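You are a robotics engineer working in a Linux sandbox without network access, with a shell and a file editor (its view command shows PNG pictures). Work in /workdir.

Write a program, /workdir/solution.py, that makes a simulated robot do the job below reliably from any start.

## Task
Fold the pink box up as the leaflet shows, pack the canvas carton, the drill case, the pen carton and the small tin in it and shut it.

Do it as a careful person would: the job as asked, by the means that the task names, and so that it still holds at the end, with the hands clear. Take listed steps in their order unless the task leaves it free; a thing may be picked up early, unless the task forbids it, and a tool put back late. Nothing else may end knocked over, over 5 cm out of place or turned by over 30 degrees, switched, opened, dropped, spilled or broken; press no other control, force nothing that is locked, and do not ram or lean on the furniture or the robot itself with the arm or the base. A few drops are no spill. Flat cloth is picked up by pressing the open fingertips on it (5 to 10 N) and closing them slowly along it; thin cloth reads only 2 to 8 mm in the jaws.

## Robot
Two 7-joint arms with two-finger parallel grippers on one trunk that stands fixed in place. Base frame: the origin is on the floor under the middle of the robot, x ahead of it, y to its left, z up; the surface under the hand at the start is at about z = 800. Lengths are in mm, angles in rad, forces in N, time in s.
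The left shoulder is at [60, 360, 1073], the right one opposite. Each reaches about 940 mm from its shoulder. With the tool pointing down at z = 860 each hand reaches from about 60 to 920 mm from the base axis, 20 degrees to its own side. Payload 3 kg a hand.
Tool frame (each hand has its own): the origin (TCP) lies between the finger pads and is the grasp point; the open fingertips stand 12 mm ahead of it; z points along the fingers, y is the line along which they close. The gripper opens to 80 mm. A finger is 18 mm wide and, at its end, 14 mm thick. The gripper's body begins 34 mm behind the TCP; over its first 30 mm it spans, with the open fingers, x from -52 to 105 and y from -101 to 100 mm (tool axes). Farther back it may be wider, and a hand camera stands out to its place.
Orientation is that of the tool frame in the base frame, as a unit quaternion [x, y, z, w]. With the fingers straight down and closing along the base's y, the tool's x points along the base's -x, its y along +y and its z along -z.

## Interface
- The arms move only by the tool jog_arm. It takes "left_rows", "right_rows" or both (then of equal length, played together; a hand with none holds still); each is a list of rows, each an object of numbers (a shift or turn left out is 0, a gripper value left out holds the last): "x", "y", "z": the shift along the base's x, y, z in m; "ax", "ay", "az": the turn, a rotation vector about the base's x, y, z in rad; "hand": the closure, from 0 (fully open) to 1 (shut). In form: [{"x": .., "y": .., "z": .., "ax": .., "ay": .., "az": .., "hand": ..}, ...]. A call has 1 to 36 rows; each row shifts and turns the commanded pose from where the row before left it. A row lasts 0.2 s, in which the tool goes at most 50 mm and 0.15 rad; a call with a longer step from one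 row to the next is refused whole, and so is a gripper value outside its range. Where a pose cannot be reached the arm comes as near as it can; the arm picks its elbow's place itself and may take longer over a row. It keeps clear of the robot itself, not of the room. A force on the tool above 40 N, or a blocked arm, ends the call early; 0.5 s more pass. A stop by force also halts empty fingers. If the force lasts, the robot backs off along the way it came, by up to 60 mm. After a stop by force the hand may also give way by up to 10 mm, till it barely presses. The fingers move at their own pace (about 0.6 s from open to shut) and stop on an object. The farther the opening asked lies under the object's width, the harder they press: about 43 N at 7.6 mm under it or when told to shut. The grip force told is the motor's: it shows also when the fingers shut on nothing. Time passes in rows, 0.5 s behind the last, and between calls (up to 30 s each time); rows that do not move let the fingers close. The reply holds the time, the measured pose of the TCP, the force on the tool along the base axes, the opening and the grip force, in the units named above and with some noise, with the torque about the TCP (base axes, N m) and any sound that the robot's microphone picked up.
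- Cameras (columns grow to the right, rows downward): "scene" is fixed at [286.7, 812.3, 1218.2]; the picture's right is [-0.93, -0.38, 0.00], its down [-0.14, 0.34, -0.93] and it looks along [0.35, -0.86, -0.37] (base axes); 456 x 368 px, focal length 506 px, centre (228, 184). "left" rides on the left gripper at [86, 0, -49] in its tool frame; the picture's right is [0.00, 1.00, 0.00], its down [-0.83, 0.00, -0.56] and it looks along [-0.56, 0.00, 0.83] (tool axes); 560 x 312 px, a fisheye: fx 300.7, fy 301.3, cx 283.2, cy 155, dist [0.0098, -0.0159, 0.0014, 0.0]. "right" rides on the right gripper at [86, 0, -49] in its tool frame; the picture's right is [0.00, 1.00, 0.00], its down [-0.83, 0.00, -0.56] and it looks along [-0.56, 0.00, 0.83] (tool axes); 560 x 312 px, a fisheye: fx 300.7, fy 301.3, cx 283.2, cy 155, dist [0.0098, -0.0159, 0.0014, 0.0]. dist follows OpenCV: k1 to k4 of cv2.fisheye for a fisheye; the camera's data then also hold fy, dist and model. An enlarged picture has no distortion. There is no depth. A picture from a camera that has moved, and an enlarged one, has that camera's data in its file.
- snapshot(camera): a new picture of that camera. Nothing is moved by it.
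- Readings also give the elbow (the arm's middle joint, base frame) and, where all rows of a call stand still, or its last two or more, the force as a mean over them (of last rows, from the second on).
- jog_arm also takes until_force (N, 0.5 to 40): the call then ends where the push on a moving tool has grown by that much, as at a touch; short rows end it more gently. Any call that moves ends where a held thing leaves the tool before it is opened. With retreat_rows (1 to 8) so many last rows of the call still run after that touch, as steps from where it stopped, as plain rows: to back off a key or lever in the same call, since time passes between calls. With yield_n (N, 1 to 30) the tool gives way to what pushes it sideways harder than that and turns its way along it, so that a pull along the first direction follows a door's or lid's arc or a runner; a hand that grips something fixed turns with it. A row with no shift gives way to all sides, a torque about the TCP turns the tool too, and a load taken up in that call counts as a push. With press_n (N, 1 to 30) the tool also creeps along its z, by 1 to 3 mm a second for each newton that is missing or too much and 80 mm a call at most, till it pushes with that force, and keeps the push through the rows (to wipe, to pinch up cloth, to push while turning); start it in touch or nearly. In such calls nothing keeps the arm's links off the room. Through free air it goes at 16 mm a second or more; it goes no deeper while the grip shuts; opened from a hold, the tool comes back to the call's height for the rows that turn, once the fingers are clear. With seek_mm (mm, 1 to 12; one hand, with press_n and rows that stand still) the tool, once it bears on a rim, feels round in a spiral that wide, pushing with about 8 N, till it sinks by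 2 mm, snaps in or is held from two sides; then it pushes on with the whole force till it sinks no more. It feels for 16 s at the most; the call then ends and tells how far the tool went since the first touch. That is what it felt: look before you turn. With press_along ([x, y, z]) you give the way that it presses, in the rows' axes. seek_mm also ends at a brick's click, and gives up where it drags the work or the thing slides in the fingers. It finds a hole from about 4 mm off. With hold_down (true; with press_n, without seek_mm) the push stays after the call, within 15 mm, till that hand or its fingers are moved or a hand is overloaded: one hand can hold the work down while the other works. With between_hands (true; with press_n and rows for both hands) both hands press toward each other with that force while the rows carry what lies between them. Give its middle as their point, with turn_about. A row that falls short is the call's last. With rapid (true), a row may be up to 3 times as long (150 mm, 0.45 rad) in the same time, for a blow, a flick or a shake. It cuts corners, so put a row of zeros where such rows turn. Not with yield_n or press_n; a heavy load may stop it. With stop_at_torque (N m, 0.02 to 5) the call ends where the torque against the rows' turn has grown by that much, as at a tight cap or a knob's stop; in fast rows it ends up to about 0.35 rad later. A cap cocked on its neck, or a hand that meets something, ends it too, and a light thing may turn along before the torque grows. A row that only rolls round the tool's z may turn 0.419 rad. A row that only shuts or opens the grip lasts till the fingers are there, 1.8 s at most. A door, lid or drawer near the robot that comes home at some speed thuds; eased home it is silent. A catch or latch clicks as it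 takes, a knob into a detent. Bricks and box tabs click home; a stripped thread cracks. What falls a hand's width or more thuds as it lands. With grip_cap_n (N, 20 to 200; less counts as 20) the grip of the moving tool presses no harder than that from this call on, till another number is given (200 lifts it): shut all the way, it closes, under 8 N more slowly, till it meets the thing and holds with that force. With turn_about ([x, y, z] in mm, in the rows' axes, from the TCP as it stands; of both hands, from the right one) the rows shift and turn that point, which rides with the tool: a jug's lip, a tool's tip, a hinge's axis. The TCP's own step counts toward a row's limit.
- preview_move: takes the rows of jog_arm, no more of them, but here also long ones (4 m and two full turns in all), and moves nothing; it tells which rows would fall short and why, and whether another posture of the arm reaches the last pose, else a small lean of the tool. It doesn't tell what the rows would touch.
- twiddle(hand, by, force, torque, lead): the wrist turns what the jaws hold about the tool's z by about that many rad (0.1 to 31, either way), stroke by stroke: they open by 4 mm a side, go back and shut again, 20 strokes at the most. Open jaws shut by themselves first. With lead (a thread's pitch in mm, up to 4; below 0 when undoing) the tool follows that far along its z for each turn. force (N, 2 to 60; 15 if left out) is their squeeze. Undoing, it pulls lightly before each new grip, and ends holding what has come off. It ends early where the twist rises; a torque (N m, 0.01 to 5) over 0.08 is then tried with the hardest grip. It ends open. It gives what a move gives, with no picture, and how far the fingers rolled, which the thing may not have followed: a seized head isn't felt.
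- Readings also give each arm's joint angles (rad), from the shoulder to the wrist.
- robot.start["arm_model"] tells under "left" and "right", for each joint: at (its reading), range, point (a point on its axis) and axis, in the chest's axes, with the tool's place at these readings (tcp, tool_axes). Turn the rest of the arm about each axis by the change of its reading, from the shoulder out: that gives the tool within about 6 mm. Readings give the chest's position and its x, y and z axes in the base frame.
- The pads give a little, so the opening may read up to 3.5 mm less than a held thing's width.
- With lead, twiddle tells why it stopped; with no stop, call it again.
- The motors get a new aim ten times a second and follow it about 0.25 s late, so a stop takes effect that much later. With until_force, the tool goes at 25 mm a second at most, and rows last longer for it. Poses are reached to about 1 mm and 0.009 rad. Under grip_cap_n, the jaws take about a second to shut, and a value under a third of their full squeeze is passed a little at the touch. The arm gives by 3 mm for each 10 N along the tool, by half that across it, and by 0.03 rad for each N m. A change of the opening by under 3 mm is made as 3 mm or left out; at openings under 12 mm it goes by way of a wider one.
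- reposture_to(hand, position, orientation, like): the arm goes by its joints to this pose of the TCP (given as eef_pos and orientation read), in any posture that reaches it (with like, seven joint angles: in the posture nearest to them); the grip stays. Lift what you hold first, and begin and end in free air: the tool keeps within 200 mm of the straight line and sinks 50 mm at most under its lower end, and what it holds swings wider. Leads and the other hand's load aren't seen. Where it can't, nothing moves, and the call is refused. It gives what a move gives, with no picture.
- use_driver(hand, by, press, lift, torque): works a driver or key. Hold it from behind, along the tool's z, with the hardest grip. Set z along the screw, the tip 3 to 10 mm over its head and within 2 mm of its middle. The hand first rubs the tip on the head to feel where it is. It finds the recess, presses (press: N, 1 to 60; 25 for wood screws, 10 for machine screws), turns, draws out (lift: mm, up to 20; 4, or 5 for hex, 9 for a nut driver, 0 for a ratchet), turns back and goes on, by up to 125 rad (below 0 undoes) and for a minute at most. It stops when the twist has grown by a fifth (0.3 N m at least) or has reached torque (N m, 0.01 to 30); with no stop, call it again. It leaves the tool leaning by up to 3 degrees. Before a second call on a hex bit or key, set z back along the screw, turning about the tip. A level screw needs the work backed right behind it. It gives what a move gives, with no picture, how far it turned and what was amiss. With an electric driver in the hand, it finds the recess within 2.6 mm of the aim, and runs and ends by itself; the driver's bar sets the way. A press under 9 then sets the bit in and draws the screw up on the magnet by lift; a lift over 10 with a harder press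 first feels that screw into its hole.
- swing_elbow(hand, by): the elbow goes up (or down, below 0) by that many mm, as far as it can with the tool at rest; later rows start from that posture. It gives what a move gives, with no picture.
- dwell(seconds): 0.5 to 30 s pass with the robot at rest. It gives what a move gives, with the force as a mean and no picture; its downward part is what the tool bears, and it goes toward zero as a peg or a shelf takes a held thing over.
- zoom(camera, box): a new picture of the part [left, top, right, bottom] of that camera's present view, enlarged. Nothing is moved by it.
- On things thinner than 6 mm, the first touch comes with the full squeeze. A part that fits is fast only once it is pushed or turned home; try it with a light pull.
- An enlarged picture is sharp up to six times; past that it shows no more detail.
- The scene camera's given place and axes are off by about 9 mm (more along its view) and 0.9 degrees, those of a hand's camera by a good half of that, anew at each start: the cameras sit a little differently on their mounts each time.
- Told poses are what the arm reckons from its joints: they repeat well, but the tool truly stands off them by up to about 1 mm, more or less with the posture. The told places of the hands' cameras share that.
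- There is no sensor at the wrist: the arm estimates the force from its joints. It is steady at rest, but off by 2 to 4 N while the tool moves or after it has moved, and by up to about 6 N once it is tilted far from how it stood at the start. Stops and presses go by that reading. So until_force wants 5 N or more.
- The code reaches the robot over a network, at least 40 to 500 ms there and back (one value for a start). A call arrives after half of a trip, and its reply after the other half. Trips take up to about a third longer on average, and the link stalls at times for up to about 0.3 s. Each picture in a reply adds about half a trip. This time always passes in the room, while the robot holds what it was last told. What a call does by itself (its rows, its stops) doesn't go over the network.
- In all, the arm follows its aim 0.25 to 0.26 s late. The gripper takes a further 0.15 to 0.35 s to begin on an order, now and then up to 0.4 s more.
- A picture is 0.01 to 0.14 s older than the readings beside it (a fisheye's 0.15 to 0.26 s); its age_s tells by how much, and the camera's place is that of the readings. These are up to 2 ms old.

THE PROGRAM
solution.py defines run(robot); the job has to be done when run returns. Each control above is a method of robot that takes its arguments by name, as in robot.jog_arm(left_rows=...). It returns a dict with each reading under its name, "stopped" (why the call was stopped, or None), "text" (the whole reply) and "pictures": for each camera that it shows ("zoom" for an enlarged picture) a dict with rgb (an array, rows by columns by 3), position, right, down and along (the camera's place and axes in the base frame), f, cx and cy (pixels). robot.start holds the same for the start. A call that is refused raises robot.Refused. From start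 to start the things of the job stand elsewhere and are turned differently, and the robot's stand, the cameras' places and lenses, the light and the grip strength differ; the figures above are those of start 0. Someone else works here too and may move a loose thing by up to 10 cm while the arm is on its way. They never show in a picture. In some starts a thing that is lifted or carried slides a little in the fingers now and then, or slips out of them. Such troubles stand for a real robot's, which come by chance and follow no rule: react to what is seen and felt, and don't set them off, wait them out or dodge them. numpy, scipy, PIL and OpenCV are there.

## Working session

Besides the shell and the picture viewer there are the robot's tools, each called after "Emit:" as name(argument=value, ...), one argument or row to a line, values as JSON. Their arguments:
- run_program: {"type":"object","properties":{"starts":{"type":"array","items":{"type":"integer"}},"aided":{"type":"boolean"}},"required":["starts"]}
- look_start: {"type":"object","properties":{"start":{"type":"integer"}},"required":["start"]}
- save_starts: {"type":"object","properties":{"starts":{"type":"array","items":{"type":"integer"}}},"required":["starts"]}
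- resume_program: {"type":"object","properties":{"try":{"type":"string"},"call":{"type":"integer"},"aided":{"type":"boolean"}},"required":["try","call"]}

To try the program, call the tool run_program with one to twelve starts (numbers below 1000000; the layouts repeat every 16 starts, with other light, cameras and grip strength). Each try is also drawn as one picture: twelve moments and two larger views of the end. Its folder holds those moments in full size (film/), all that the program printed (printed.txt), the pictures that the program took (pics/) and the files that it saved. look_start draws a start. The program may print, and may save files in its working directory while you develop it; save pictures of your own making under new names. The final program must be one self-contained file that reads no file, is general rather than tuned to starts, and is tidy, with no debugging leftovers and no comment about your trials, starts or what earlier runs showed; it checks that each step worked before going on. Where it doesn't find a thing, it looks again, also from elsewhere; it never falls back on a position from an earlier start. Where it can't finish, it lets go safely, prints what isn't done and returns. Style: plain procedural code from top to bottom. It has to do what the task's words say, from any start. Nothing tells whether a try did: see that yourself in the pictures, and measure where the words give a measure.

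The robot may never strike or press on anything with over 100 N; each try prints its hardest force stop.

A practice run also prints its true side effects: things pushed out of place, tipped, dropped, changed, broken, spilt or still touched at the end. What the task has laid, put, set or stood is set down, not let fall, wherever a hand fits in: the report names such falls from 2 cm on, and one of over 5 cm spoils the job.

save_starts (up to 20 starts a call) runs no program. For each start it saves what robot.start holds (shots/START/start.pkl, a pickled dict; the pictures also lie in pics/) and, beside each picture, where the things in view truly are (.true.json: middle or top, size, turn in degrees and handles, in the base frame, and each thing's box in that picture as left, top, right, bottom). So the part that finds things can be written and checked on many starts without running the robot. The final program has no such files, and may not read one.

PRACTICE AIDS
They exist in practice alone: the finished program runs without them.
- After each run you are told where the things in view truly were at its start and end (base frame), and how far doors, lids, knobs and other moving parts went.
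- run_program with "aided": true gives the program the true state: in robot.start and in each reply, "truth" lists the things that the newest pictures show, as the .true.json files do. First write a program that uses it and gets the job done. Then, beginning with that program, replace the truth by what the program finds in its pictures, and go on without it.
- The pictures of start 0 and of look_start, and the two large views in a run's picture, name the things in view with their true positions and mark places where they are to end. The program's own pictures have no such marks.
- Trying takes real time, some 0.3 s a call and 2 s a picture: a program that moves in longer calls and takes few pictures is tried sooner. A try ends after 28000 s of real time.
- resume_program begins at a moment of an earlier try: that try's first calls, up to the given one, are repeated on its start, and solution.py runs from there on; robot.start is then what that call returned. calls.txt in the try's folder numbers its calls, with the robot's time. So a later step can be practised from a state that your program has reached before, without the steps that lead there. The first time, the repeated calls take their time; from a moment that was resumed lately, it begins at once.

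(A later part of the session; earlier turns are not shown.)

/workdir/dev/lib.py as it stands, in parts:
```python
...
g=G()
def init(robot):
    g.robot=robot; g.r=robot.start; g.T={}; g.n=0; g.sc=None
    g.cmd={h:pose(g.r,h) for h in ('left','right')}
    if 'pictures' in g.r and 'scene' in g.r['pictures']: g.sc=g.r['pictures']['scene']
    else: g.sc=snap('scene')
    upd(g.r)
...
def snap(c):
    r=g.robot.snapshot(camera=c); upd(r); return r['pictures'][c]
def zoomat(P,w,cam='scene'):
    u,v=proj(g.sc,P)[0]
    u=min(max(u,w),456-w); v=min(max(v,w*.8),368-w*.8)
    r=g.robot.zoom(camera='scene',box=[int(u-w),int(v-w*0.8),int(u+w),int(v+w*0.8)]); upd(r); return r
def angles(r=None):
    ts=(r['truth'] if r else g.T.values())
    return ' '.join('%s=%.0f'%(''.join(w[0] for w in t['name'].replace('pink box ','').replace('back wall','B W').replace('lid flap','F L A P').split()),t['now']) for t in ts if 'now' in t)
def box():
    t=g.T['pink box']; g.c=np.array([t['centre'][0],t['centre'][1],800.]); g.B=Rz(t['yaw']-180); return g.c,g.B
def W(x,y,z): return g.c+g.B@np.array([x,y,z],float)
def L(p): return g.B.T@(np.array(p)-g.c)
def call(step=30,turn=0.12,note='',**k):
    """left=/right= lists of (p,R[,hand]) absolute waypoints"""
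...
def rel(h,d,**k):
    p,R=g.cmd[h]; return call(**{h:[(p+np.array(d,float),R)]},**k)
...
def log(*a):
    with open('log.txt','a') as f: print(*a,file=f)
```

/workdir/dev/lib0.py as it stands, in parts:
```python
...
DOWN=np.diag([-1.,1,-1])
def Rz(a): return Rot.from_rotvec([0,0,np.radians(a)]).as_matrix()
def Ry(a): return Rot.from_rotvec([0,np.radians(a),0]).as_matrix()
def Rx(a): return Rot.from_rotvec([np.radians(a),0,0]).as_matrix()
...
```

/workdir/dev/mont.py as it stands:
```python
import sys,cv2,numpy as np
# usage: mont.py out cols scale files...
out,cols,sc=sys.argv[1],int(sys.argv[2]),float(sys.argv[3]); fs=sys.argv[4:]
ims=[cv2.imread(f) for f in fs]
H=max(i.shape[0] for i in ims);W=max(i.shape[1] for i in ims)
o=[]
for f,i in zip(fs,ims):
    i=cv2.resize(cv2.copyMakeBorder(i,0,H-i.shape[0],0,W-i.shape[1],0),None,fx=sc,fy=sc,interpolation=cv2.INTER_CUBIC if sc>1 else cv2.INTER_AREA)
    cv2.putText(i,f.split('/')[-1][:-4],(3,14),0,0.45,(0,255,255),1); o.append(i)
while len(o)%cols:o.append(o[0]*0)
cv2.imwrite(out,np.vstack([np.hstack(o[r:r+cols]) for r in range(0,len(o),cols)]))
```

Emit:
resume_program(
  try="004_start13",
  call=26,
  aided=true,
)

```text
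start 13: the program ran to its end; ended at 56 s after 17 calls; force stops 0; side effects: kit box is still touched; picture: runs/005_start13/film.png
truly, at the start (base frame, mm): pink box middle [660.0, -290.0, 801.0], turned -174.0 degrees; canvas carton middle [636.0, 262.0, 810.0], turned 89.0 degrees; pink box inside top [660.0, -291.0, 803.0], turned -174.0 degrees; drill case middle [639.0, -19.0, 810.0], turned -80.0 degrees; pen carton middle [564.0, 200.0, 809.0], turned 103.0 degrees; small tin middle [653.0, 150.0, 809.0], turned 172.0 degrees; pink box right side middle [542.0, -302.0, 801.0], turned to 0.0 degrees (shut 90.0, open 0.0); pink box front wall middle [648.0, -177.0, 801.0], turned to -0.0 degrees (shut 90.0, open 0.0); pink box back wall middle [672.0, -402.0, 801.0], turned to -0.0 degrees (shut 90.0, open 0.0); pink box right front ear middle [531.0, -190.0, 801.0], turned to -0.0 degrees (shut 90.0, open 0.0); pink box right back ear middle [554.0, -414.0, 801.0], turned to 0.0 degrees (shut 90.0, open 0.0); pink box wall top middle [645.0, -147.0, 801.0], turned to -0.0 degrees (shut 90.0, open 0.0); pink box left side middle [777.0, -277.0, 801.0], turned to 0.0 degrees (shut 90.0, open 0.0); pink box inner wall middle [642.0, -118.0, 801.0], turned to -0.0 degrees (shut 90.0, open 0.0); pink box left front ear middle [765.0, -165.0, 801.0], turned to -0.0 degrees (shut 90.0, open 0.0); pink box left back ear middle [789.0, -389.0, 801.0], turned to 0.0 degrees (shut 90.0, open 0.0)
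truly, at the end (base frame, mm): pink box middle [689.0, -290.0, 801.0], turned -174.0 degrees; canvas carton middle [636.0, 262.0, 810.0], turned 89.0 degrees; pink box inside top [690.0, -292.0, 803.0], turned -174.0 degrees; drill case middle [639.0, -19.0, 810.0], turned -80.0 degrees; pen carton middle [564.0, 200.0, 809.0], turned 103.0 degrees; small tin middle [653.0, 150.0, 809.0], turned 172.0 degrees; pink box front wall middle [678.0, -178.0, 802.0], turned to 0.0 degrees (shut 90.0, open 0.0); pink box right side middle [572.0, -303.0, 802.0], turned to 0.9 degrees (shut 90.0, open 0.0); pink box wall top middle [674.0, -148.0, 802.0], turned to 0.0 degrees (shut 90.0, open 0.0); pink box left front ear middle [795.0, -166.0, 802.0], turned to 0.0 degrees (shut 90.0, open 0.0); pink box inner wall middle [671.0, -119.0, 802.0], turned to -0.0 degrees (shut 90.0, open 0.0); pink box left side middle [807.0, -278.0, 802.0], turned to 0.0 degrees (shut 90.0, open 0.0); pink box right back ear middle [584.0, -415.0, 802.0], turned to 0.0 degrees (shut 90.0, open 0.0); pink box right front ear middle [560.0, -191.0, 802.0], turned to 0.0 degrees (shut 90.0, open 0.0); pink box back wall middle [701.0, -403.0, 801.0], turned to -0.0 degrees (shut 90.0, open 0.0); pink box left back ear middle [819.0, -390.0, 802.0], turned to 0.0 degrees (shut 90.0, open 0.0)
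truly, parts that move: pink box right side turns from 90 (shut) to 0 (open) degrees: 0 at the start, 0 to 0.9 on the way, 0.9 at the end; pink box front wall turns from 90 (shut) to 0 (open) degrees: -0 at the start, -0 to -0 on the way, 0 at the end; pink box back wall turns from 90 (shut) to 0 (open) degrees: -0 at the start, -0 to -0 on the way, -0 at the end; pink box right front ear turns from 90 (shut) to 0 (open) degrees: -0 at the start, -0 to -0 on the way, 0 at the end; pink box right back ear turns from 90 (shut) to 0 (open) degrees: 0 at the start, 0 to 0 on the way, 0 at the end; pink box wall top turns from 90 (shut) to 0 (open) degrees: -0 at the start, -0 to -0 on the way, 0 at the end; pink box left side turns from 90 (shut) to 0 (open) degrees: 0 at the start, 0 to 0 on the way, 0 at the end; pink box inner wall turns from 90 (shut) to 0 (open) degrees: -0 at the start, -0 to -0 on the way, -0 at the end
```

```bash
cd /workdir; cat > dev/last.sh <<'E'
#!/bin/bash
# last.sh [cols scale glob]: print log of newest run, montage of its pictures
d=$(ls -d /workdir/runs/* | tail -1); echo $d; cat $d/log.txt 2>/dev/null | cut -c1-${W:-200}; grep -A12 Traceback $d/printed.txt
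[ -n "$1" ] && python3 /workdir/dev/mont.py /workdir/v/a.png $1 $2 $d/pics/${3:-*zoom.png}
E
chmod +x dev/last.sh; dev/last.sh 3 1
```

```text
/workdir/runs/005_start13
 l [31.2 69.3 17.4] err [ 0.7 -0.3  5.1] 0.3 F [0.3 0.9 7.4] w 0.0
 r [-157.   -19.6   12.7] err [-0.1  0.4  0.1] 0.4 F [-1.5  1.5  2.8] w 0.0
 r [-152.5  -19.8   13. ] err [-0.5  0.2  0.4] 0.4 F [-1.7  2.6  2.6] w 0.0
 r [-151.6  -19.9   17.5] err [0.1 0.1 0.4] 0.4 F [-1.   2.2  1. ] w 0.0
5 rs=1 fw=0 wt=0 lfe=0 rbe=0 iw=0 ls=0 rfe=0 BW=-0 lbe=0 [689.0, -290.0, 801.0]
 r [-151.   -20.2   21.8] err [ 0.1 -0.2  0.2] 0.4 F [-0.6  1.7  1. ] w 0.0
10 rs=1 fw=0 wt=0 lfe=0 rbe=0 iw=0 ls=0 rfe=0 BW=-0 lbe=0 [689.0, -290.0, 801.0]
 r [-148.1  -20.2   30.3] err [ 0.7 -0.2  0. ] 0.4 F [-1.4  1.   0.7] w 0.0
20 rs=1 fw=0 wt=0 lfe=0 rbe=0 iw=-0 ls=0 rfe=0 BW=-0 lbe=0 [689.0, -290.0, 801.0]
 r [-144.3  -19.7   38.1] err [ 0.7  0.3 -0.4] 0.4 F [-0.3  0.2  1.6] w 0.0
30 rs=1 fw=0 wt=0 lfe=0 rbe=0 iw=-0 ls=0 rfe=0 BW=-0 lbe=0 [689.0, -290.0, 801.0]
 r [-136.1  -20.    49. ] err [ 0.6  0.1 -0.2] 0.4 F [-1.7  2.3  1.7] w 0.0
45 rs=1 fw=0 wt=0 lfe=0 rbe=0 iw=-0 ls=0 rfe=0 BW=-0 lbe=0 [689.0, -290.0, 801.0]
 r [-152.1  -19.8   65. ] err [ 1.1  0.3 -0.6] 0.5 F [0.3 2.3 3.9] w 0.0
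fw=0 rs=1 wt=0 lfe=0 iw=-0 ls=0 rbe=0 rfe=0 BW=-0 lbe=0
```

View /workdir/v/a.png

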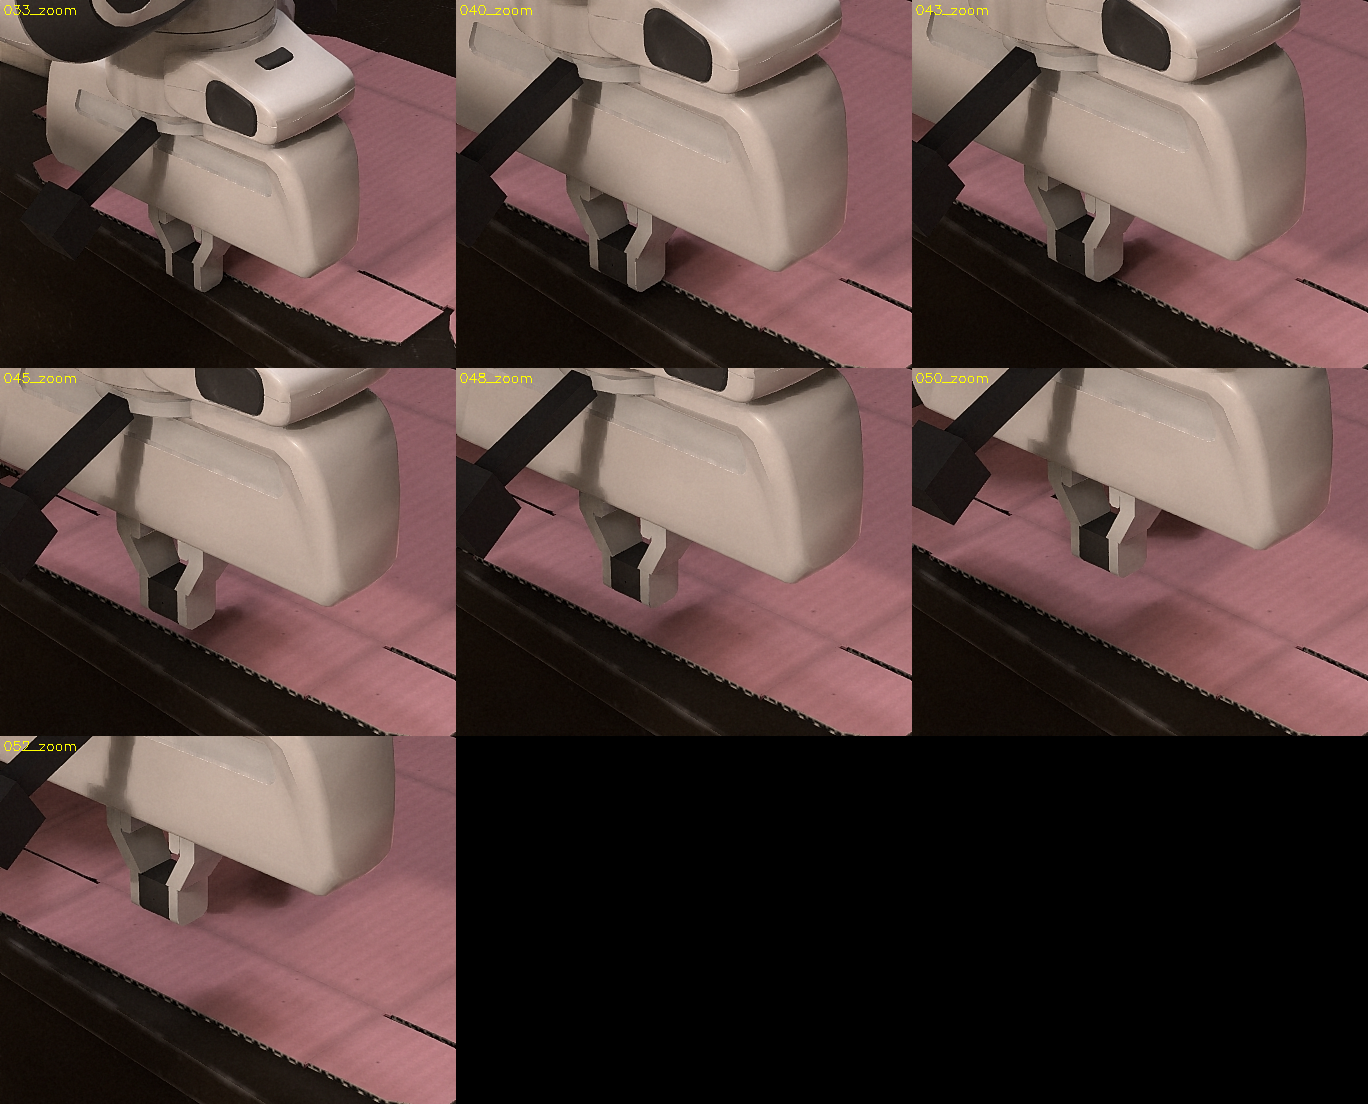

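```bash
cd /workdir; cat > solution.py <<'E'
import sys; sys.path.insert(0,'/workdir/dev')
from lib import *
def run(robot):
    init(robot); snap('scene'); box(); B=g.B
    R=B@DOWN
    rel('left',[0,0,-9])
    call(right=[(W(-157,-20,12.2),R)])
    for x in (-153,-151,-149,-147):
        call(right=[(W(x,-20,12.2),R)],step=2)
    def at(th,r,dz=0): return W(-91.5-r*np.cos(np.radians(th))-8.7,-20,1.5+r*np.sin(np.radians(th))+10.7+dz)
    for th in (3,10,20,30,45):
        call(right=[(at(th,46.5),R)],step=1.5)
        log(th,angles(zoomat(W(-110,-20,20),45)),g.T['pink box']['centre'])
    call(right=[(at(45,75),R)],step=5)
    log(angles(zoomat(W(-110,-20,20),45)))
E
```

```text
(no output)
```

Emit:
resume_program(
  try="004_start13",
  call=26,
  aided=true,
)

```text
start 13: the program ran to its end; ended at 60 s after 20 calls; force stops 0; side effects: kit box is still touched; picture: runs/006_start13/film.png
truly, at the start (base frame, mm): pink box middle [660.0, -290.0, 801.0], turned -174.0 degrees; canvas carton middle [636.0, 262.0, 810.0], turned 89.0 degrees; pink box inside top [660.0, -291.0, 803.0], turned -174.0 degrees; drill case middle [639.0, -19.0, 810.0], turned -80.0 degrees; pen carton middle [564.0, 200.0, 809.0], turned 103.0 degrees; small tin middle [653.0, 150.0, 809.0], turned 172.0 degrees; pink box right side middle [542.0, -302.0, 801.0], turned to 0.0 degrees (shut 90.0, open 0.0); pink box front wall middle [648.0, -177.0, 801.0], turned to -0.0 degrees (shut 90.0, open 0.0); pink box back wall middle [672.0, -402.0, 801.0], turned to -0.0 degrees (shut 90.0, open 0.0); pink box right front ear middle [531.0, -190.0, 801.0], turned to -0.0 degrees (shut 90.0, open 0.0); pink box right back ear middle [554.0, -414.0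, 801.0], turned to 0.0 degrees (shut 90.0, open 0.0); pink box wall top middle [645.0, -147.0, 801.0], turned to -0.0 degrees (shut 90.0, open 0.0); pink box left side middle [777.0, -277.0, 801.0], turned to 0.0 degrees (shut 90.0, open 0.0); pink box inner wall middle [642.0, -118.0, 801.0], turned to -0.0 degrees (shut 90.0, open 0.0); pink box left front ear middle [765.0, -165.0, 801.0], turned to -0.0 degrees (shut 90.0, open 0.0); pink box left back ear middle [789.0, -389.0, 801.0], turned to 0.0 degrees (shut 90.0, open 0.0)
truly, at the end (base frame, mm): pink box middle [693.0, -290.0, 801.0], turned -173.0 degrees; canvas carton middle [636.0, 262.0, 810.0], turned 89.0 degrees; pink box inside top [693.0, -292.0, 803.0], turned -173.0 degrees; drill case middle [639.0, -19.0, 810.0], turned -80.0 degrees; pen carton middle [564.0, 200.0, 809.0], turned 103.0 degrees; small tin middle [653.0, 150.0, 809.0], turned 172.0 degrees; pink box front wall middle [680.0, -178.0, 802.0], turned to 0.0 degrees (shut 90.0, open 0.0); pink box right side middle [575.0, -304.0, 802.0], turned to 0.9 degrees (shut 90.0, open 0.0); pink box wall top middle [676.0, -148.0, 802.0], turned to 0.0 degrees (shut 90.0, open 0.0); pink box left front ear middle [797.0, -165.0, 802.0], turned to 0.0 degrees (shut 90.0, open 0.0); pink box inner wall middle [673.0, -119.0, 802.0], turned to -0.0 degrees (shut 90.0, open 0.0); pink box left side middle [810.0, -277.0, 802.0], turned to 0.0 degrees (shut 90.0, open 0.0); pink box right back ear middle [588.0, -416.0, 802.0], turned to 0.0 degrees (shut 90.0, open 0.0); pink box right front ear middle [563.0, -192.0, 802.0], turned to 0.0 degrees (shut 90.0, open 0.0); pink box back wall middle [706.0, -403.0, 801.0], turned to -0.0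 degrees (shut 90.0, open 0.0); pink box left back ear middle [823.0, -389.0, 802.0], turned to 0.0 degrees (shut 90.0, open 0.0)
truly, parts that move: pink box right side turns from 90 (shut) to 0 (open) degrees: 0 at the start, 0 to 1 on the way, 0.9 at the end; pink box front wall turns from 90 (shut) to 0 (open) degrees: -0 at the start, -0 to -0 on the way, 0 at the end; pink box back wall turns from 90 (shut) to 0 (open) degrees: -0 at the start, -0 to -0 on the way, -0 at the end; pink box right front ear turns from 90 (shut) to 0 (open) degrees: -0 at the start, -0 to -0 on the way, 0 at the end; pink box right back ear turns from 90 (shut) to 0 (open) degrees: 0 at the start, 0 to 0 on the way, 0 at the end; pink box wall top turns from 90 (shut) to 0 (open) degrees: -0 at the start, -0 to -0 on the way, 0 at the end; pink box left side turns from 90 (shut) to 0 (open) degrees: 0 at the start, 0 to 0 on the way, 0 at the end; pink box inner wall turns from 90 (shut) to 0 (open) degrees: -0 at the start, -0 to -0 on the way, -0 at the end
```

```bash
cd /workdir; dev/last.sh 4 0.8
```

```text
/workdir/runs/006_start13
 l [31.7 68.9 17.3] err [ 1.2 -0.7  9. ] 0.4 F [-1.4  2.4 12.9] w 0.0
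 r [-157.8  -20.1   12.6] err [-0.8 -0.2  0.4] 0.4 F [-1.1  1.4  3.2] w 0.0
 r [-153.1  -19.8   12.7] err [-0.1  0.2  0.5] 0.4 F [-0.9  1.7  2.7] w 0.0
 r [-151.5  -19.7   12.6] err [-0.5  0.3  0.4] 0.5 F [-3.3  0.8  3.6] w 0.0
 r [-150.4  -20.5   12.4] err [-1.3 -0.6  0.2] 0.3 F [-4.   1.5  3.7] w 0.0
 r [-149.7  -20.5   12.3] err [-2.6 -0.7  0.1] 0.5 F [-7.2 -0.3  4.9] w 0.0
 r [-148.8  -20.7   13.3] err [-2.1 -0.9 -1.3] 0.5 F [-5.9 -0.3  2.4] w 0.0
3 rs=1 fw=0 wt=0 lfe=0 rbe=0 iw=-0 ls=0 rfe=0 BW=-0 lbe=0 rlw=0 [692.0, -290.0, 801.0]
 r [-145.9  -20.    20.1] err [ 0.1  0.1 -0.2] 0.2 F [-0.4  3.2  2.8] w 0.0
10 rs=1 fw=0 wt=0 lfe=0 rbe=0 iw=-0 ls=0 rfe=0 BW=-0 lbe=0 rlw=0 [693.0, -290.0, 801.0]
 r [-144.4  -20.7   27.7] err [-0.4 -0.8 -0.4] 0.2 F [-0.5  2.7  1.3] w 0.0
20 rs=1 fw=0 wt=0 lfe=0 rbe=0 iw=-0 ls=0 rfe=0 BW=-0 lbe=0 rlw=0 [693.0, -290.0, 801.0]
 r [-140.4  -19.5   34.9] err [ 0.   0.5 -0.6] 0.1 F [-0.8  1.   0.8] w 0.0
30 rs=1 fw=0 wt=0 lfe=0 rbe=0 iw=-0 ls=0 rfe=0 BW=-0 lbe=0 rlw=0 [693.0, -290.0, 801.0]
 r [-132.7  -19.9   45. ] err [ 0.4  0.1 -0.1] 0.1 F [-1.   2.4  1.1] w 0.0
45 rs=1 fw=0 wt=0 lfe=0 rbe=0 iw=-0 ls=0 rfe=0 BW=-0 lbe=0 rlw=0 [693.0, -290.0, 801.0]
 r [-152.8  -20.7   65.7] err [ 0.5 -0.7  0.5] 0.1 F [1.3 2.6 1.2] w 0.0
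fw=0 rs=1 wt=0 lfe=0 iw=-0 ls=0 rbe=0 rfe=0 BW=-0 lbe=0 rlw=0
```

View /workdir/v/a.png

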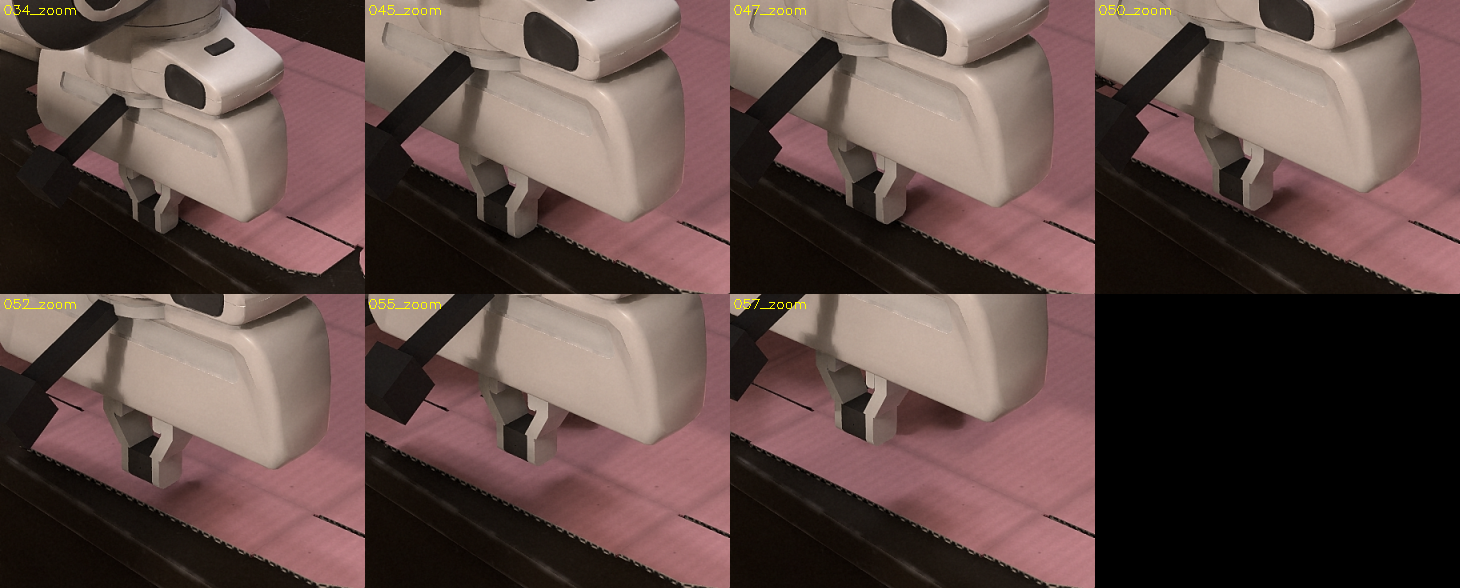

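```bash
cd /workdir; cat > solution.py <<'E'
import sys; sys.path.insert(0,'/workdir/dev')
from lib import *
def run(robot):
    init(robot); snap('scene'); box(); B=g.B
    R=B@DOWN
    rel('left',[0,0,-9])
    rel('right',[0,0,30])
    for name,R1 in [('x%d'%a,B@Ry(-a)@DOWN) for a in (0,8,16,30,45)]+[('y%d'%a,B@Rx(a)@DOWN) for a in (8,16,24)]:
        call(right=[(W(-125,-345,40),R1),(W(-125,-345,20),R1)])
        rel('right',[0,0,-14],until_force=5,step=2); r=rel('right',[0,0,-1],note='@'+name)
        log('@',name,r['right_eef_pos'],Rot.from_quat(r['right_orientation']).as_matrix()[2]*100)
        rel('right',[0,0,20])
    R=B@Ry(-3)@Rz(90)@DOWN
    call(right=[(W(-125,-345,80),R,0),(W(-110,-90,80),R)])
    zoomat(W(-110,-90,80),38)
    robot.zoom(camera='right',box=[70,220,200,312])
    call(right=[(W(-110,-70,22),R)])
    rel('right',[0,0,-14],until_force=5,step=2)
    zoomat(W(-110,-70,20),40)
    z=L(g.cmd['right'][0])[2]
    for x in (-105,-103,-101,-99):
        call(right=[(W(x,-70,z),R)],step=2)
    def at(th,r): return W(-91.5-r*np.cos(np.radians(th))+40,-70,r*np.sin(np.radians(th))+z)
    for th in (3,10,20,30,45):
        call(right=[(at(th,47.5),R)],step=1.5)
        log(th,angles(zoomat(W(-110,-70,20),45)),g.T['pink box']['centre'])
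    call(right=[(at(45,75),R)],step=5)
    log(angles(zoomat(W(-110,-70,20),45)))
E
```

```text
(no output)
```

Emit:
resume_program(
  try="004_start13",
  call=26,
  aided=true,
)

```text
start 13: the program ran to its end; ended at 116 s after 58 calls; force stops 0; side effects: none; picture: runs/007_start13/film.png
truly, at the start (base frame, mm): pink box middle [660.0, -290.0, 801.0], turned -174.0 degrees; canvas carton middle [636.0, 262.0, 810.0], turned 89.0 degrees; pink box inside top [660.0, -291.0, 803.0], turned -174.0 degrees; drill case middle [639.0, -19.0, 810.0], turned -80.0 degrees; pen carton middle [564.0, 200.0, 809.0], turned 103.0 degrees; small tin middle [653.0, 150.0, 809.0], turned 172.0 degrees; pink box right side middle [542.0, -302.0, 801.0], turned to 0.0 degrees (shut 90.0, open 0.0); pink box front wall middle [648.0, -177.0, 801.0], turned to -0.0 degrees (shut 90.0, open 0.0); pink box back wall middle [672.0, -402.0, 801.0], turned to -0.0 degrees (shut 90.0, open 0.0); pink box right front ear middle [531.0, -190.0, 801.0], turned to -0.0 degrees (shut 90.0, open 0.0); pink box right back ear middle [554.0, -414.0, 801.0], turned to 0.0 degrees (shut 90.0, open 0.0); pink box wall top middle [645.0, -147.0, 801.0], turned to -0.0 degrees (shut 90.0, open 0.0); pink box left side middle [777.0, -277.0, 801.0], turned to 0.0 degrees (shut 90.0, open 0.0); pink box inner wall middle [642.0, -118.0, 801.0], turned to -0.0 degrees (shut 90.0, open 0.0); pink box left front ear middle [765.0, -165.0, 801.0], turned to -0.0 degrees (shut 90.0, open 0.0); pink box left back ear middle [789.0, -389.0, 801.0], turned to 0.0 degrees (shut 90.0, open 0.0)
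truly, at the end (base frame, mm): pink box middle [696.0, -293.0, 802.0], turned -175.0 degrees; canvas carton middle [636.0, 262.0, 810.0], turned 89.0 degrees; pink box inside top [696.0, -295.0, 803.0], turned -175.0 degrees; drill case middle [639.0, -19.0, 810.0], turned -80.0 degrees; pen carton middle [564.0, 200.0, 809.0], turned 103.0 degrees; small tin middle [653.0, 150.0, 809.0], turned 172.0 degrees; pink box front wall middle [685.0, -180.0, 802.0], turned to 0.0 degrees (shut 90.0, open 0.0); pink box wall top middle [683.0, -151.0, 802.0], turned to -0.0 degrees (shut 90.0, open 0.0); pink box right back ear middle [589.0, -416.0, 802.0], turned to 0.0 degrees (shut 90.0, open 0.0); pink box right side middle [578.0, -304.0, 802.0], turned to 0.0 degrees (shut 90.0, open 0.0); pink box left front ear middle [803.0, -170.0, 802.0], turned to 0.0 degrees (shut 90.0, open 0.0); pink box inner wall middle [680.0, -121.0, 802.0], turned to -0.0 degrees (shut 90.0, open 0.0); pink box left side middle [813.0, -282.0, 802.0], turned to 0.0 degrees (shut 90.0, open 0.0); pink box back wall middle [706.0, -406.0, 802.0], turned to -0.0 degrees (shut 90.0, open 0.0); pink box right front ear middle [568.0, -192.0, 802.0], turned to 0.0 degrees (shut 90.0, open 0.0); pink box right lid wing middle [609.0, -527.0, 802.0], turned to 0.0 degrees (shut 90.0, open 0.0)
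truly, parts that move: pink box right side turns from 90 (shut) to 0 (open) degrees: 0 at the start, 0 to 0 on the way, 0 at the end; pink box front wall turns from 90 (shut) to 0 (open) degrees: -0 at the start, -0 to -0 on the way, 0 at the end; pink box back wall turns from 90 (shut) to 0 (open) degrees: -0 at the start, -0 to -0 on the way, -0 at the end; pink box right front ear turns from 90 (shut) to 0 (open) degrees: -0 at the start, -0 to -0 on the way, 0 at the end; pink box right back ear turns from 90 (shut) to 0 (open) degrees: 0 at the start, 0 to 0 on the way, 0 at the end; pink box wall top turns from 90 (shut) to 0 (open) degrees: -0 at the start, -0 to -0 on the way, -0 at the end; pink box left side turns from 90 (shut) to 0 (open) degrees: 0 at the start, 0 to 0 on the way, 0 at the end; pink box inner wall turns from 90 (shut) to 0 (open) degrees: -0 at the start, -0 to -0 on the way, -0 at the end
```

```bash
cd /workdir; dev/last.sh 4 0.8 > v/o.txt; grep '^@ ' v/o.txt; tail -19 v/o.txt
```

```text
@ x0 [598.8, -646.6, 812.4] [   0.    -0.2 -100. ]
@ x8 [600.4, -646.3, 813.6] [-14.2   0.  -99. ]
@ x16 [599.8, -645.7, 814.3] [-27.4  -0.2 -96.2]
@ x30 [599.7, -646.0, 815.0] [-49.9   0.1 -86.7]
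@ x45 [599.8, -646.3, 814.9] [-70.7  -0.2 -70.7]
@ y8 [599.7, -646.2, 814.1] [ -0.9  14.1 -99. ]
@ y16 [599.9, -646.7, 815.4] [  0.1  27.4 -96.2]
@ y24 [599.8, -646.4, 816.6] [  0.2  40.7 -91.3]
 r [-110.1  -90.3   80.1] err [-0.1 -0.3  0.1] 0.3 F [-0.8  1.1  2.1] w 80.0
 r [-109.8  -69.2   22. ] err [0.1 0.8 0. ] 0.2 F [-1.4  2.8  2.2] w 80.0
 r [-109.9  -70.    15.2] err [0.1 0.  7.2] 0.2 F [0.4 1.8 2.1] w 80.0 stopped in row 5 (right hand): the force on the tool changed by as much as was asked; the commanded pose now l
 r [-104.8  -70.    15.6] err [ 0.2 -0.   0.4] 0.2 F [-0.3  1.7  1. ] w 80.0
 r [-102.9  -70.2   15.4] err [ 0.1 -0.2  0.2] 0.2 F [-0.6  1.3  1.6] w 80.0
 r [-101.4  -69.9   15.4] err [-0.4  0.1  0.2] 0.2 F [-0.7  1.   1.4] w 80.0
 r [-99.7 -70.2  15.1] err [-0.7 -0.2 -0.1] 0.2 F [-1.9  0.7  2.4] w 80.0
 r [-98.9 -69.4  17.7] err [-0.   0.6  0. ] 0.2 F [-1.1  0.4 -0.2] w 80.0
3 rbe=0 fw=0 rs=0 wt=-0 lfe=0 iw=-0 BW=-0 ls=0 rfe=0 rlw=0 l=0 [696.0, -293.0, 802.0]
 r [-98.5 -69.8  22.3] err [-0.3  0.2 -1.1] 0.2 F [ 0.3  0.9 -0.6] w 80.0
10 fw=0 rbe=0 rs=0 wt=-0 lfe=0 iw=-0 BW=-0 ls=0 rfe=0 rlw=0 l=0 [696.0, -293.0, 802.0]
 r [-95.9 -71.   31.4] err [ 0.3 -0.9 -0. ] 0.2 F [-0.6  0.4 -1.5] w 80.0
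20 fw=0 rbe=0 rs=0 wt=-0 lfe=0 iw=-0 BW=-0 ls=0 rfe=0 rlw=0 l=0 [696.0, -293.0, 802.0]
 r [-92.2 -69.3  38.4] err [ 0.4  0.7 -0.6] 0.2 F [-1.7  1.8  0.1] w 80.0
30 fw=0 rbe=0 wt=-0 rs=0 lfe=0 iw=-0 BW=-0 ls=0 rfe=0 rlw=0 l=0 [696.0, -293.0, 802.0]
 r [-84.6 -69.8  48.3] err [ 0.5  0.2 -0.5] 0.2 F [-0.8  1.3  0.8] w 80.0
45 fw=0 rbe=0 wt=-0 rs=0 lfe=0 iw=-0 BW=-0 ls=0 rfe=0 rlw=0 l=0 [696.0, -293.0, 802.0]
 r [-103.8  -69.5   68.2] err [ 0.6  0.5 -0. ] 0.2 F [-0.9  0.6  3.9] w 80.0
fw=0 wt=-0 rbe=0 rs=0 lfe=0 iw=-0 ls=0 BW=-0 rfe=0 rlw=0 l=0
```

View /workdir/v/a.png

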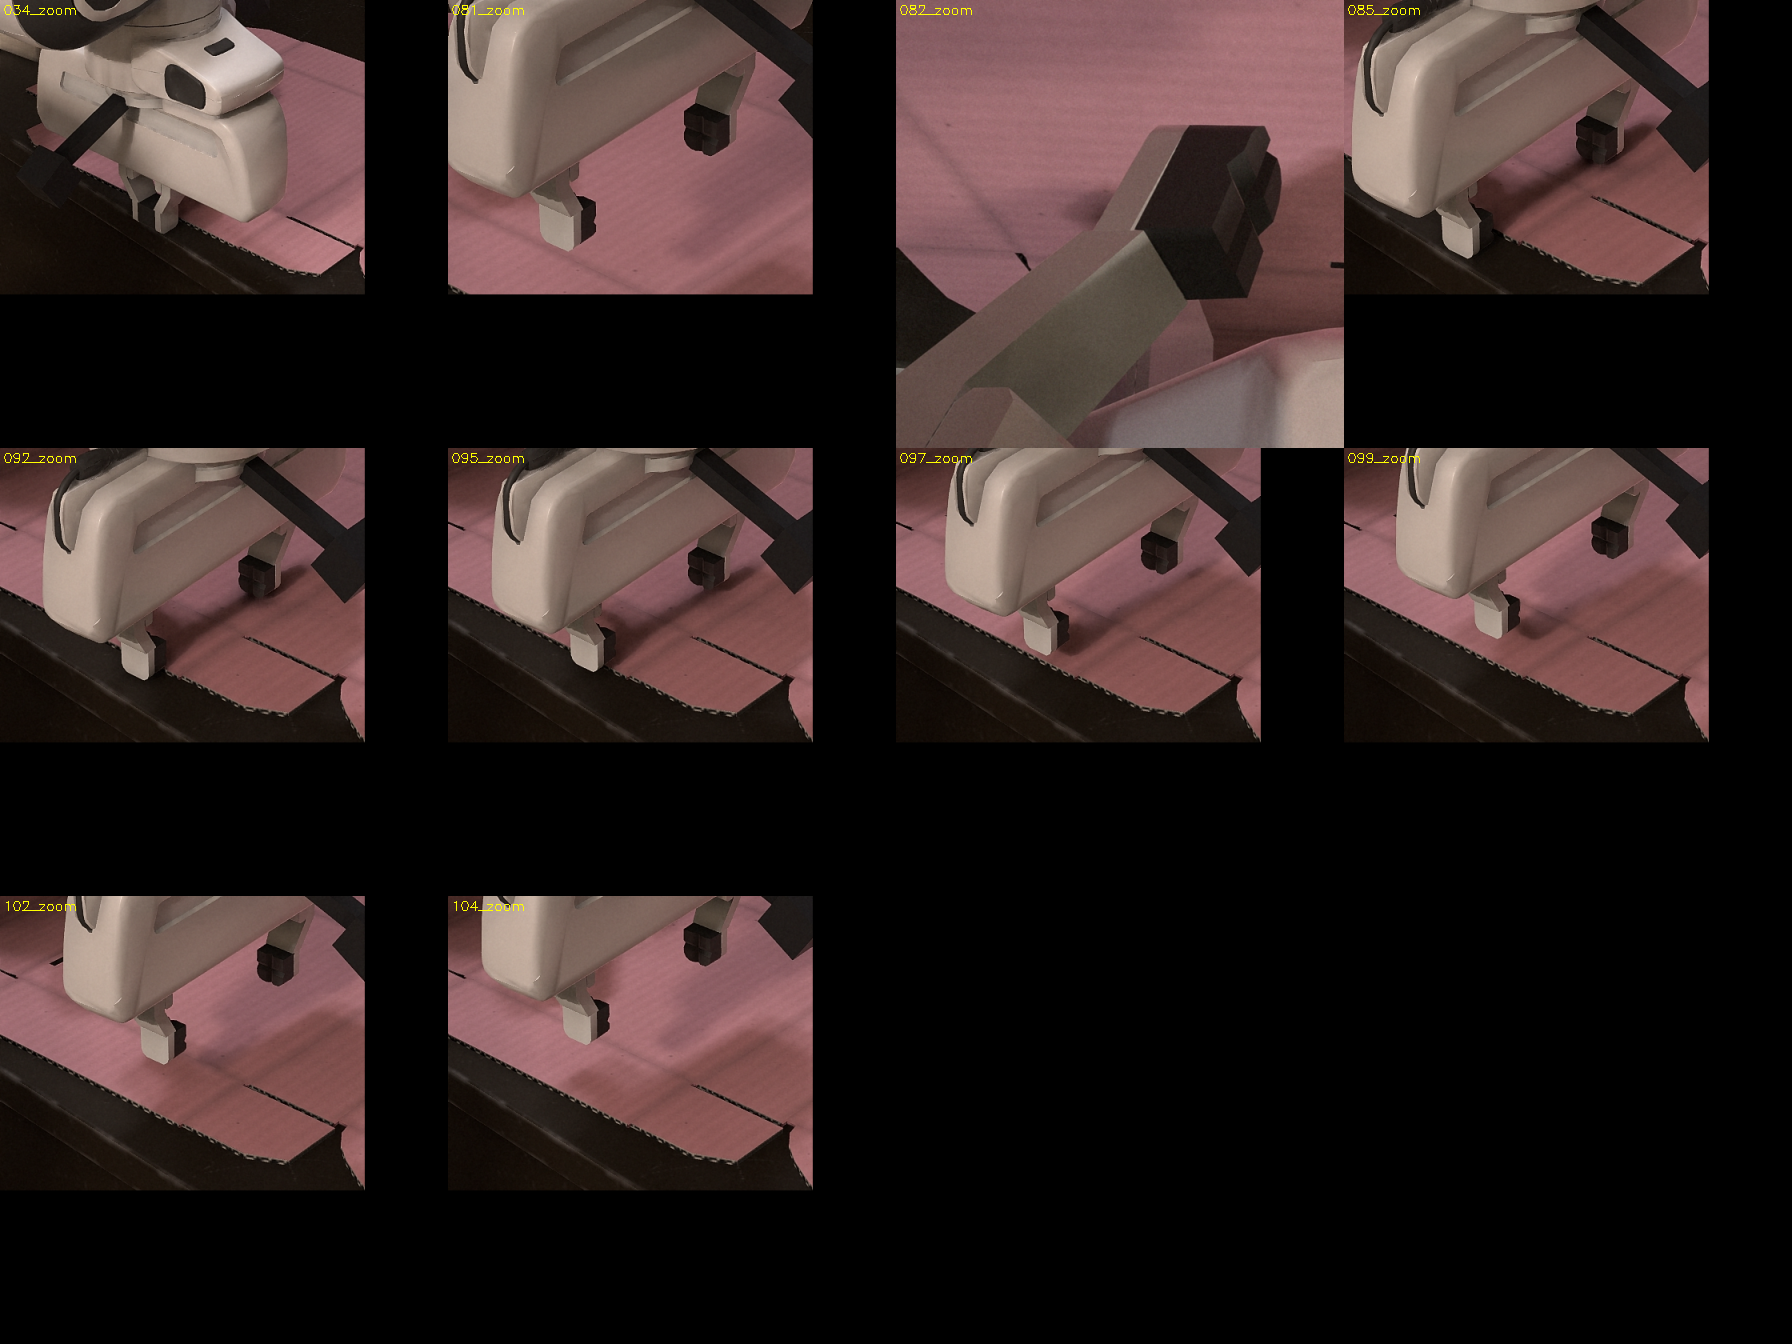

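```bash
cd /workdir; cat > solution.py <<'E'
import sys; sys.path.insert(0,'/workdir/dev')
from lib import *
def run(robot):
    init(robot); snap('scene'); box(); B=g.B
    R=B@DOWN
    rel('right',[0,0,30])
    R=B@Ry(-3)@Rz(90)@DOWN
    call(right=[(W(-110,-70,50),R,0)])
    call(right=[(W(-110,-70,22),R)])
    rel('right',[0,0,-14],until_force=5,step=2)
    rel('left',[0,0,0],press_n=25,hold_down=True,press_along=[0,0,-1])
    z=L(g.cmd['right'][0])[2]
    for x in (-105,-103,-101,-99,-97):
        call(right=[(W(x,-70,z),R)],step=2)
    log(g.r['left_wrist_force'])
    def at(th,r): return W(-91.5-r*np.cos(np.radians(th))+40,-70,r*np.sin(np.radians(th))+z)
    for th in (1,2,3,5,10,20,30,45):
        call(right=[(at(th,45.5),R)],step=1.5)
        log(th,angles(zoomat(W(-110,-70,20),45)),g.T['pink box']['centre'],g.T['right side']['now'])
    call(right=[(at(45,75),R)],step=5)
    log(angles(zoomat(W(-110,-70,20),45)))
E
```

```text
(no output)
```

Emit:
resume_program(
  try="004_start13",
  call=26,
  aided=true,
)

```text
start 13: the program ran to its end; ended at 73 s after 30 calls; force stops 0; side effects: kit box is still touched; picture: runs/008_start13/film.png
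truly, at the start (base frame, mm): pink box middle [660.0, -290.0, 801.0], turned -174.0 degrees; canvas carton middle [636.0, 262.0, 810.0], turned 89.0 degrees; pink box inside top [660.0, -291.0, 803.0], turned -174.0 degrees; drill case middle [639.0, -19.0, 810.0], turned -80.0 degrees; pen carton middle [564.0, 200.0, 809.0], turned 103.0 degrees; small tin middle [653.0, 150.0, 809.0], turned 172.0 degrees; pink box right side middle [542.0, -302.0, 801.0], turned to 0.0 degrees (shut 90.0, open 0.0); pink box front wall middle [648.0, -177.0, 801.0], turned to -0.0 degrees (shut 90.0, open 0.0); pink box back wall middle [672.0, -402.0, 801.0], turned to -0.0 degrees (shut 90.0, open 0.0); pink box right front ear middle [531.0, -190.0, 801.0], turned to -0.0 degrees (shut 90.0, open 0.0); pink box right back ear middle [554.0, -414.0, 801.0], turned to 0.0 degrees (shut 90.0, open 0.0); pink box wall top middle [645.0, -147.0, 801.0], turned to -0.0 degrees (shut 90.0, open 0.0); pink box left side middle [777.0, -277.0, 801.0], turned to 0.0 degrees (shut 90.0, open 0.0); pink box inner wall middle [642.0, -118.0, 801.0], turned to -0.0 degrees (shut 90.0, open 0.0); pink box left front ear middle [765.0, -165.0, 801.0], turned to -0.0 degrees (shut 90.0, open 0.0); pink box left back ear middle [789.0, -389.0, 801.0], turned to 0.0 degrees (shut 90.0, open 0.0)
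truly, at the end (base frame, mm): pink box middle [694.0, -292.0, 801.0], turned -173.0 degrees; canvas carton middle [636.0, 262.0, 810.0], turned 89.0 degrees; pink box inside top [695.0, -294.0, 803.0], turned -173.0 degrees; drill case middle [639.0, -19.0, 810.0], turned -80.0 degrees; pen carton middle [564.0, 200.0, 809.0], turned 103.0 degrees; small tin middle [653.0, 150.0, 809.0], turned 172.0 degrees; pink box front wall middle [681.0, -180.0, 802.0], turned to 0.0 degrees (shut 90.0, open 0.0); pink box wall top middle [678.0, -150.0, 802.0], turned to -0.0 degrees (shut 90.0, open 0.0); pink box right back ear middle [590.0, -418.0, 802.0], turned to 0.0 degrees (shut 90.0, open 0.0); pink box right side middle [577.0, -306.0, 802.0], turned to 0.5 degrees (shut 90.0, open 0.0); pink box left front ear middle [799.0, -167.0, 802.0], turned to 0.0 degrees (shut 90.0, open 0.0); pink box inner wall middle [674.0, -121.0, 802.0], turned to -0.0 degrees (shut 90.0, open 0.0); pink box left side middle [812.0, -278.0, 802.0], turned to 0.0 degrees (shut 90.0, open 0.0); pink box back wall middle [708.0, -405.0, 801.0], turned to -0.0 degrees (shut 90.0, open 0.0); pink box right front ear middle [564.0, -194.0, 802.0], turned to 0.0 degrees (shut 90.0, open 0.0); pink box right lid wing middle [614.0, -528.0, 802.0], turned to 0.0 degrees (shut 90.0, open 0.0)
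truly, parts that move: pink box right side turns from 90 (shut) to 0 (open) degrees: 0 at the start, 0 to 5.4 on the way, 0.5 at the end; pink box front wall turns from 90 (shut) to 0 (open) degrees: -0 at the start, -0 to -0 on the way, 0 at the end; pink box back wall turns from 90 (shut) to 0 (open) degrees: -0 at the start, -0 to -0 on the way, -0 at the end; pink box right front ear turns from 90 (shut) to 0 (open) degrees: -0 at the start, -0 to -0 on the way, 0 at the end; pink box right back ear turns from 90 (shut) to 0 (open) degrees: 0 at the start, 0 to 0 on the way, 0 at the end; pink box wall top turns from 90 (shut) to 0 (open) degrees: -0 at the start, -0 to -0 on the way, -0 at the end; pink box left side turns from 90 (shut) to 0 (open) degrees: 0 at the start, 0 to 0 on the way, 0 at the end; pink box inner wall turns from 90 (shut) to 0 (open) degrees: -0 at the start, -0 to -0 on the way, -0 at the end
```

```bash
cd /workdir; W=140 dev/last.sh 5 0.6
```

```text
/workdir/runs/008_start13
 r [-157.6  -20.2   41.9] err [ 0.   0.  -0.5] 0.0 F [0.  1.9 1.3] w 0.0
 r [-108.8  -70.6   49.7] err [ 1.3 -0.5 -0.3] 0.5 F [-2.   1.3  3.3] w 80.0
 r [-109.4  -70.1   21.7] err [ 0.6 -0.1 -0.3] 0.3 F [0.4 3.6 1.9] w 80.0
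 r [-109.8  -70.1   14.8] err [ 0.2 -0.1  6.8] 0.5 F [0.  3.  2.9] w 80.0 stopped in row 5 (right hand): the force on the tool changed by as
 l [31.5 69.2 17.4] err [ 1.  -0.4  0.1] 0.4 F [-1.1  2.1  8.9] w 0.0
 r [-104.8  -69.8   15. ] err [0.2 0.2 0.2] 0.2 F [-2.3  3.4  3.9] w 80.0
 r [-102.6  -70.3   14.9] err [ 0.4 -0.2  0.1] 0.3 F [-1.7  0.3  4. ] w 80.0
 r [-102.1  -70.5   14.9] err [-1.1 -0.6  0.1] 0.4 F [-7.4  0.5  5.3] w 80.0
 r [-101.3  -70.8   14.8] err [-2.2 -1.   0. ] 0.5 F [-9.  -1.8  6.1] w 80.0
 r [-99.8 -71.5  14.4] err [-2.6 -1.7 -0.4] 0.9 F [-10.4  -1.2   7.1] w 80.0
[-4.1, 7.4, 25.2]
 r [-99.3 -71.5  14.5] err [-2.2 -1.7 -1.1] 0.7 F [-9.8 -2.   5.6] w 80.0
1 rbe=0 fw=0 rs=0 wt=0 lfe=0 iw=-0 ls=0 BW=-0 rfe=0 rlw=0 l=-0 [693.0, -292.0, 801.0] 0.0
 r [-99.1 -71.6  15.2] err [-2.  -1.8 -1.2] 0.5 F [-6.8 -2.   3.3] w 80.0
2 rbe=0 fw=0 rs=0 wt=0 lfe=0 iw=-0 ls=0 BW=0 rfe=0 rlw=0 l=-0 [693.0, -292.0, 801.0] 0.2
 r [-99.  -71.4  15.5] err [-1.9 -1.7 -1.7] 0.4 F [-6.6 -1.8  3. ] w 80.0
3 rbe=0 fw=0 rs=0 wt=0 lfe=0 iw=-0 ls=0 BW=0 rfe=0 rlw=0 l=-0 [694.0, -292.0, 801.0] 0.5
 r [-98.5 -71.5  17.1] err [-1.5 -1.7 -1.7] 0.6 F [-6.4 -0.8  2.2] w 80.0
5 rbe=0 fw=0 rs=2 wt=0 lfe=0 iw=-0 ls=0 BW=-0 rfe=0 rlw=0 l=-0 [694.0, -292.0, 801.0] 2.2
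 r [-98.2 -71.3  20.1] err [-1.7 -1.5 -2.6] 0.4 F [-6.1 -0.8  0.6] w 80.0
10 rbe=0 fw=0 rs=5 wt=-0 lfe=0 iw=-0 ls=0 BW=-0 rfe=0 rlw=0 l=0 [694.0, -292.0, 801.0] 5.4
 r [-93.6 -70.7  30.2] err [ 0.7 -0.6 -0.2] 0.5 F [0.4 2.7 2.6] w 80.0
20 fw=0 rbe=0 rs=0 wt=-0 lfe=0 iw=-0 ls=0 BW=-0 rfe=0 rlw=0 l=-0 [694.0, -292.0, 801.0] 0.5
 r [-89.9 -70.2  37.4] err [ 1.  -0.1 -0.1] 0.5 F [-0.8  1.9  2.8] w 80.0
30 fw=0 rbe=0 rs=0 wt=-0 lfe=0 iw=-0 BW=-0 ls=0 rfe=0 rlw=0 l=-0 [694.0, -292.0, 801.0] 0.5
 r [-82.4 -70.1  47.2] err [1.3 0.1 0.2] 0.5 F [-1.2  2.9  0.9] w 80.0
45 fw=0 rbe=0 wt=-0 rs=0 lfe=0 iw=-0 BW=-0 ls=0 rfe=0 rlw=0 l=-0 [694.0, -292.0, 801.0] 0.5
 r [-103.7  -70.3   67.5] err [ 0.8 -0.3 -0.3] 0.7 F [-1.5  0.8  2.3] w 80.0
fw=0 wt=-0 rbe=0 rs=0 lfe=0 iw=-0 ls=0 BW=-0 rfe=0 rlw=0 l=-0
```

```bash
cd /workdir
cat > solution.py <<'E'
import sys; sys.path.insert(0,'/workdir/dev')
from lib import *
def run(robot):
    init(robot); box(); B=g.B
    Lf=53.25
    def P(a,phi,w,dz,s=1,Y=0):
        # outer corner of finger A at a inside the hinge, hand rolled by phi
        R=B@Ry(-s*phi)@Rz(90)@DOWN
        n=B@Ry(-s*phi)@np.array([s,0,0.])
        return (W(s*(91.5-a),Y,3+dz)+n*(w/2+12.9)-R[:,2]*12.3,R,1-w/80)
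    call(right=[P(34,-2,80,60),P(34,-2,80,6)])
    rel('right',[0,0,-10],until_force=5,step=2)
    call(right=[P(34,-2,80,-14)],step=3)
    def st(n): log(n,angles(zoomat(W(80,0,30),70)),g.T['pink box']['centre'],g.r['right_gripper_force'],g.r['right_torque'])
    for w in (76,73,70):
        call(right=[P(34-(80-w)/2,-1,w,-14)]); call(right=[P(34-(80-w)/2,-1,w,-14)]); st(w)
    for phi,w in ((5,67),(10,64),(20,61),(28,58),(34,55)):
        call(right=[P(29,phi,w,-14)],turn=0.05); st(phi)
    call(right=[P(29,34,55,0)])
    call(right=[P(29,34,80,0)]);call(right=[P(29,34,80,20)]); st('free')
    robot.dwell(seconds=10); st('later')
E
```

```text
(no output)
```

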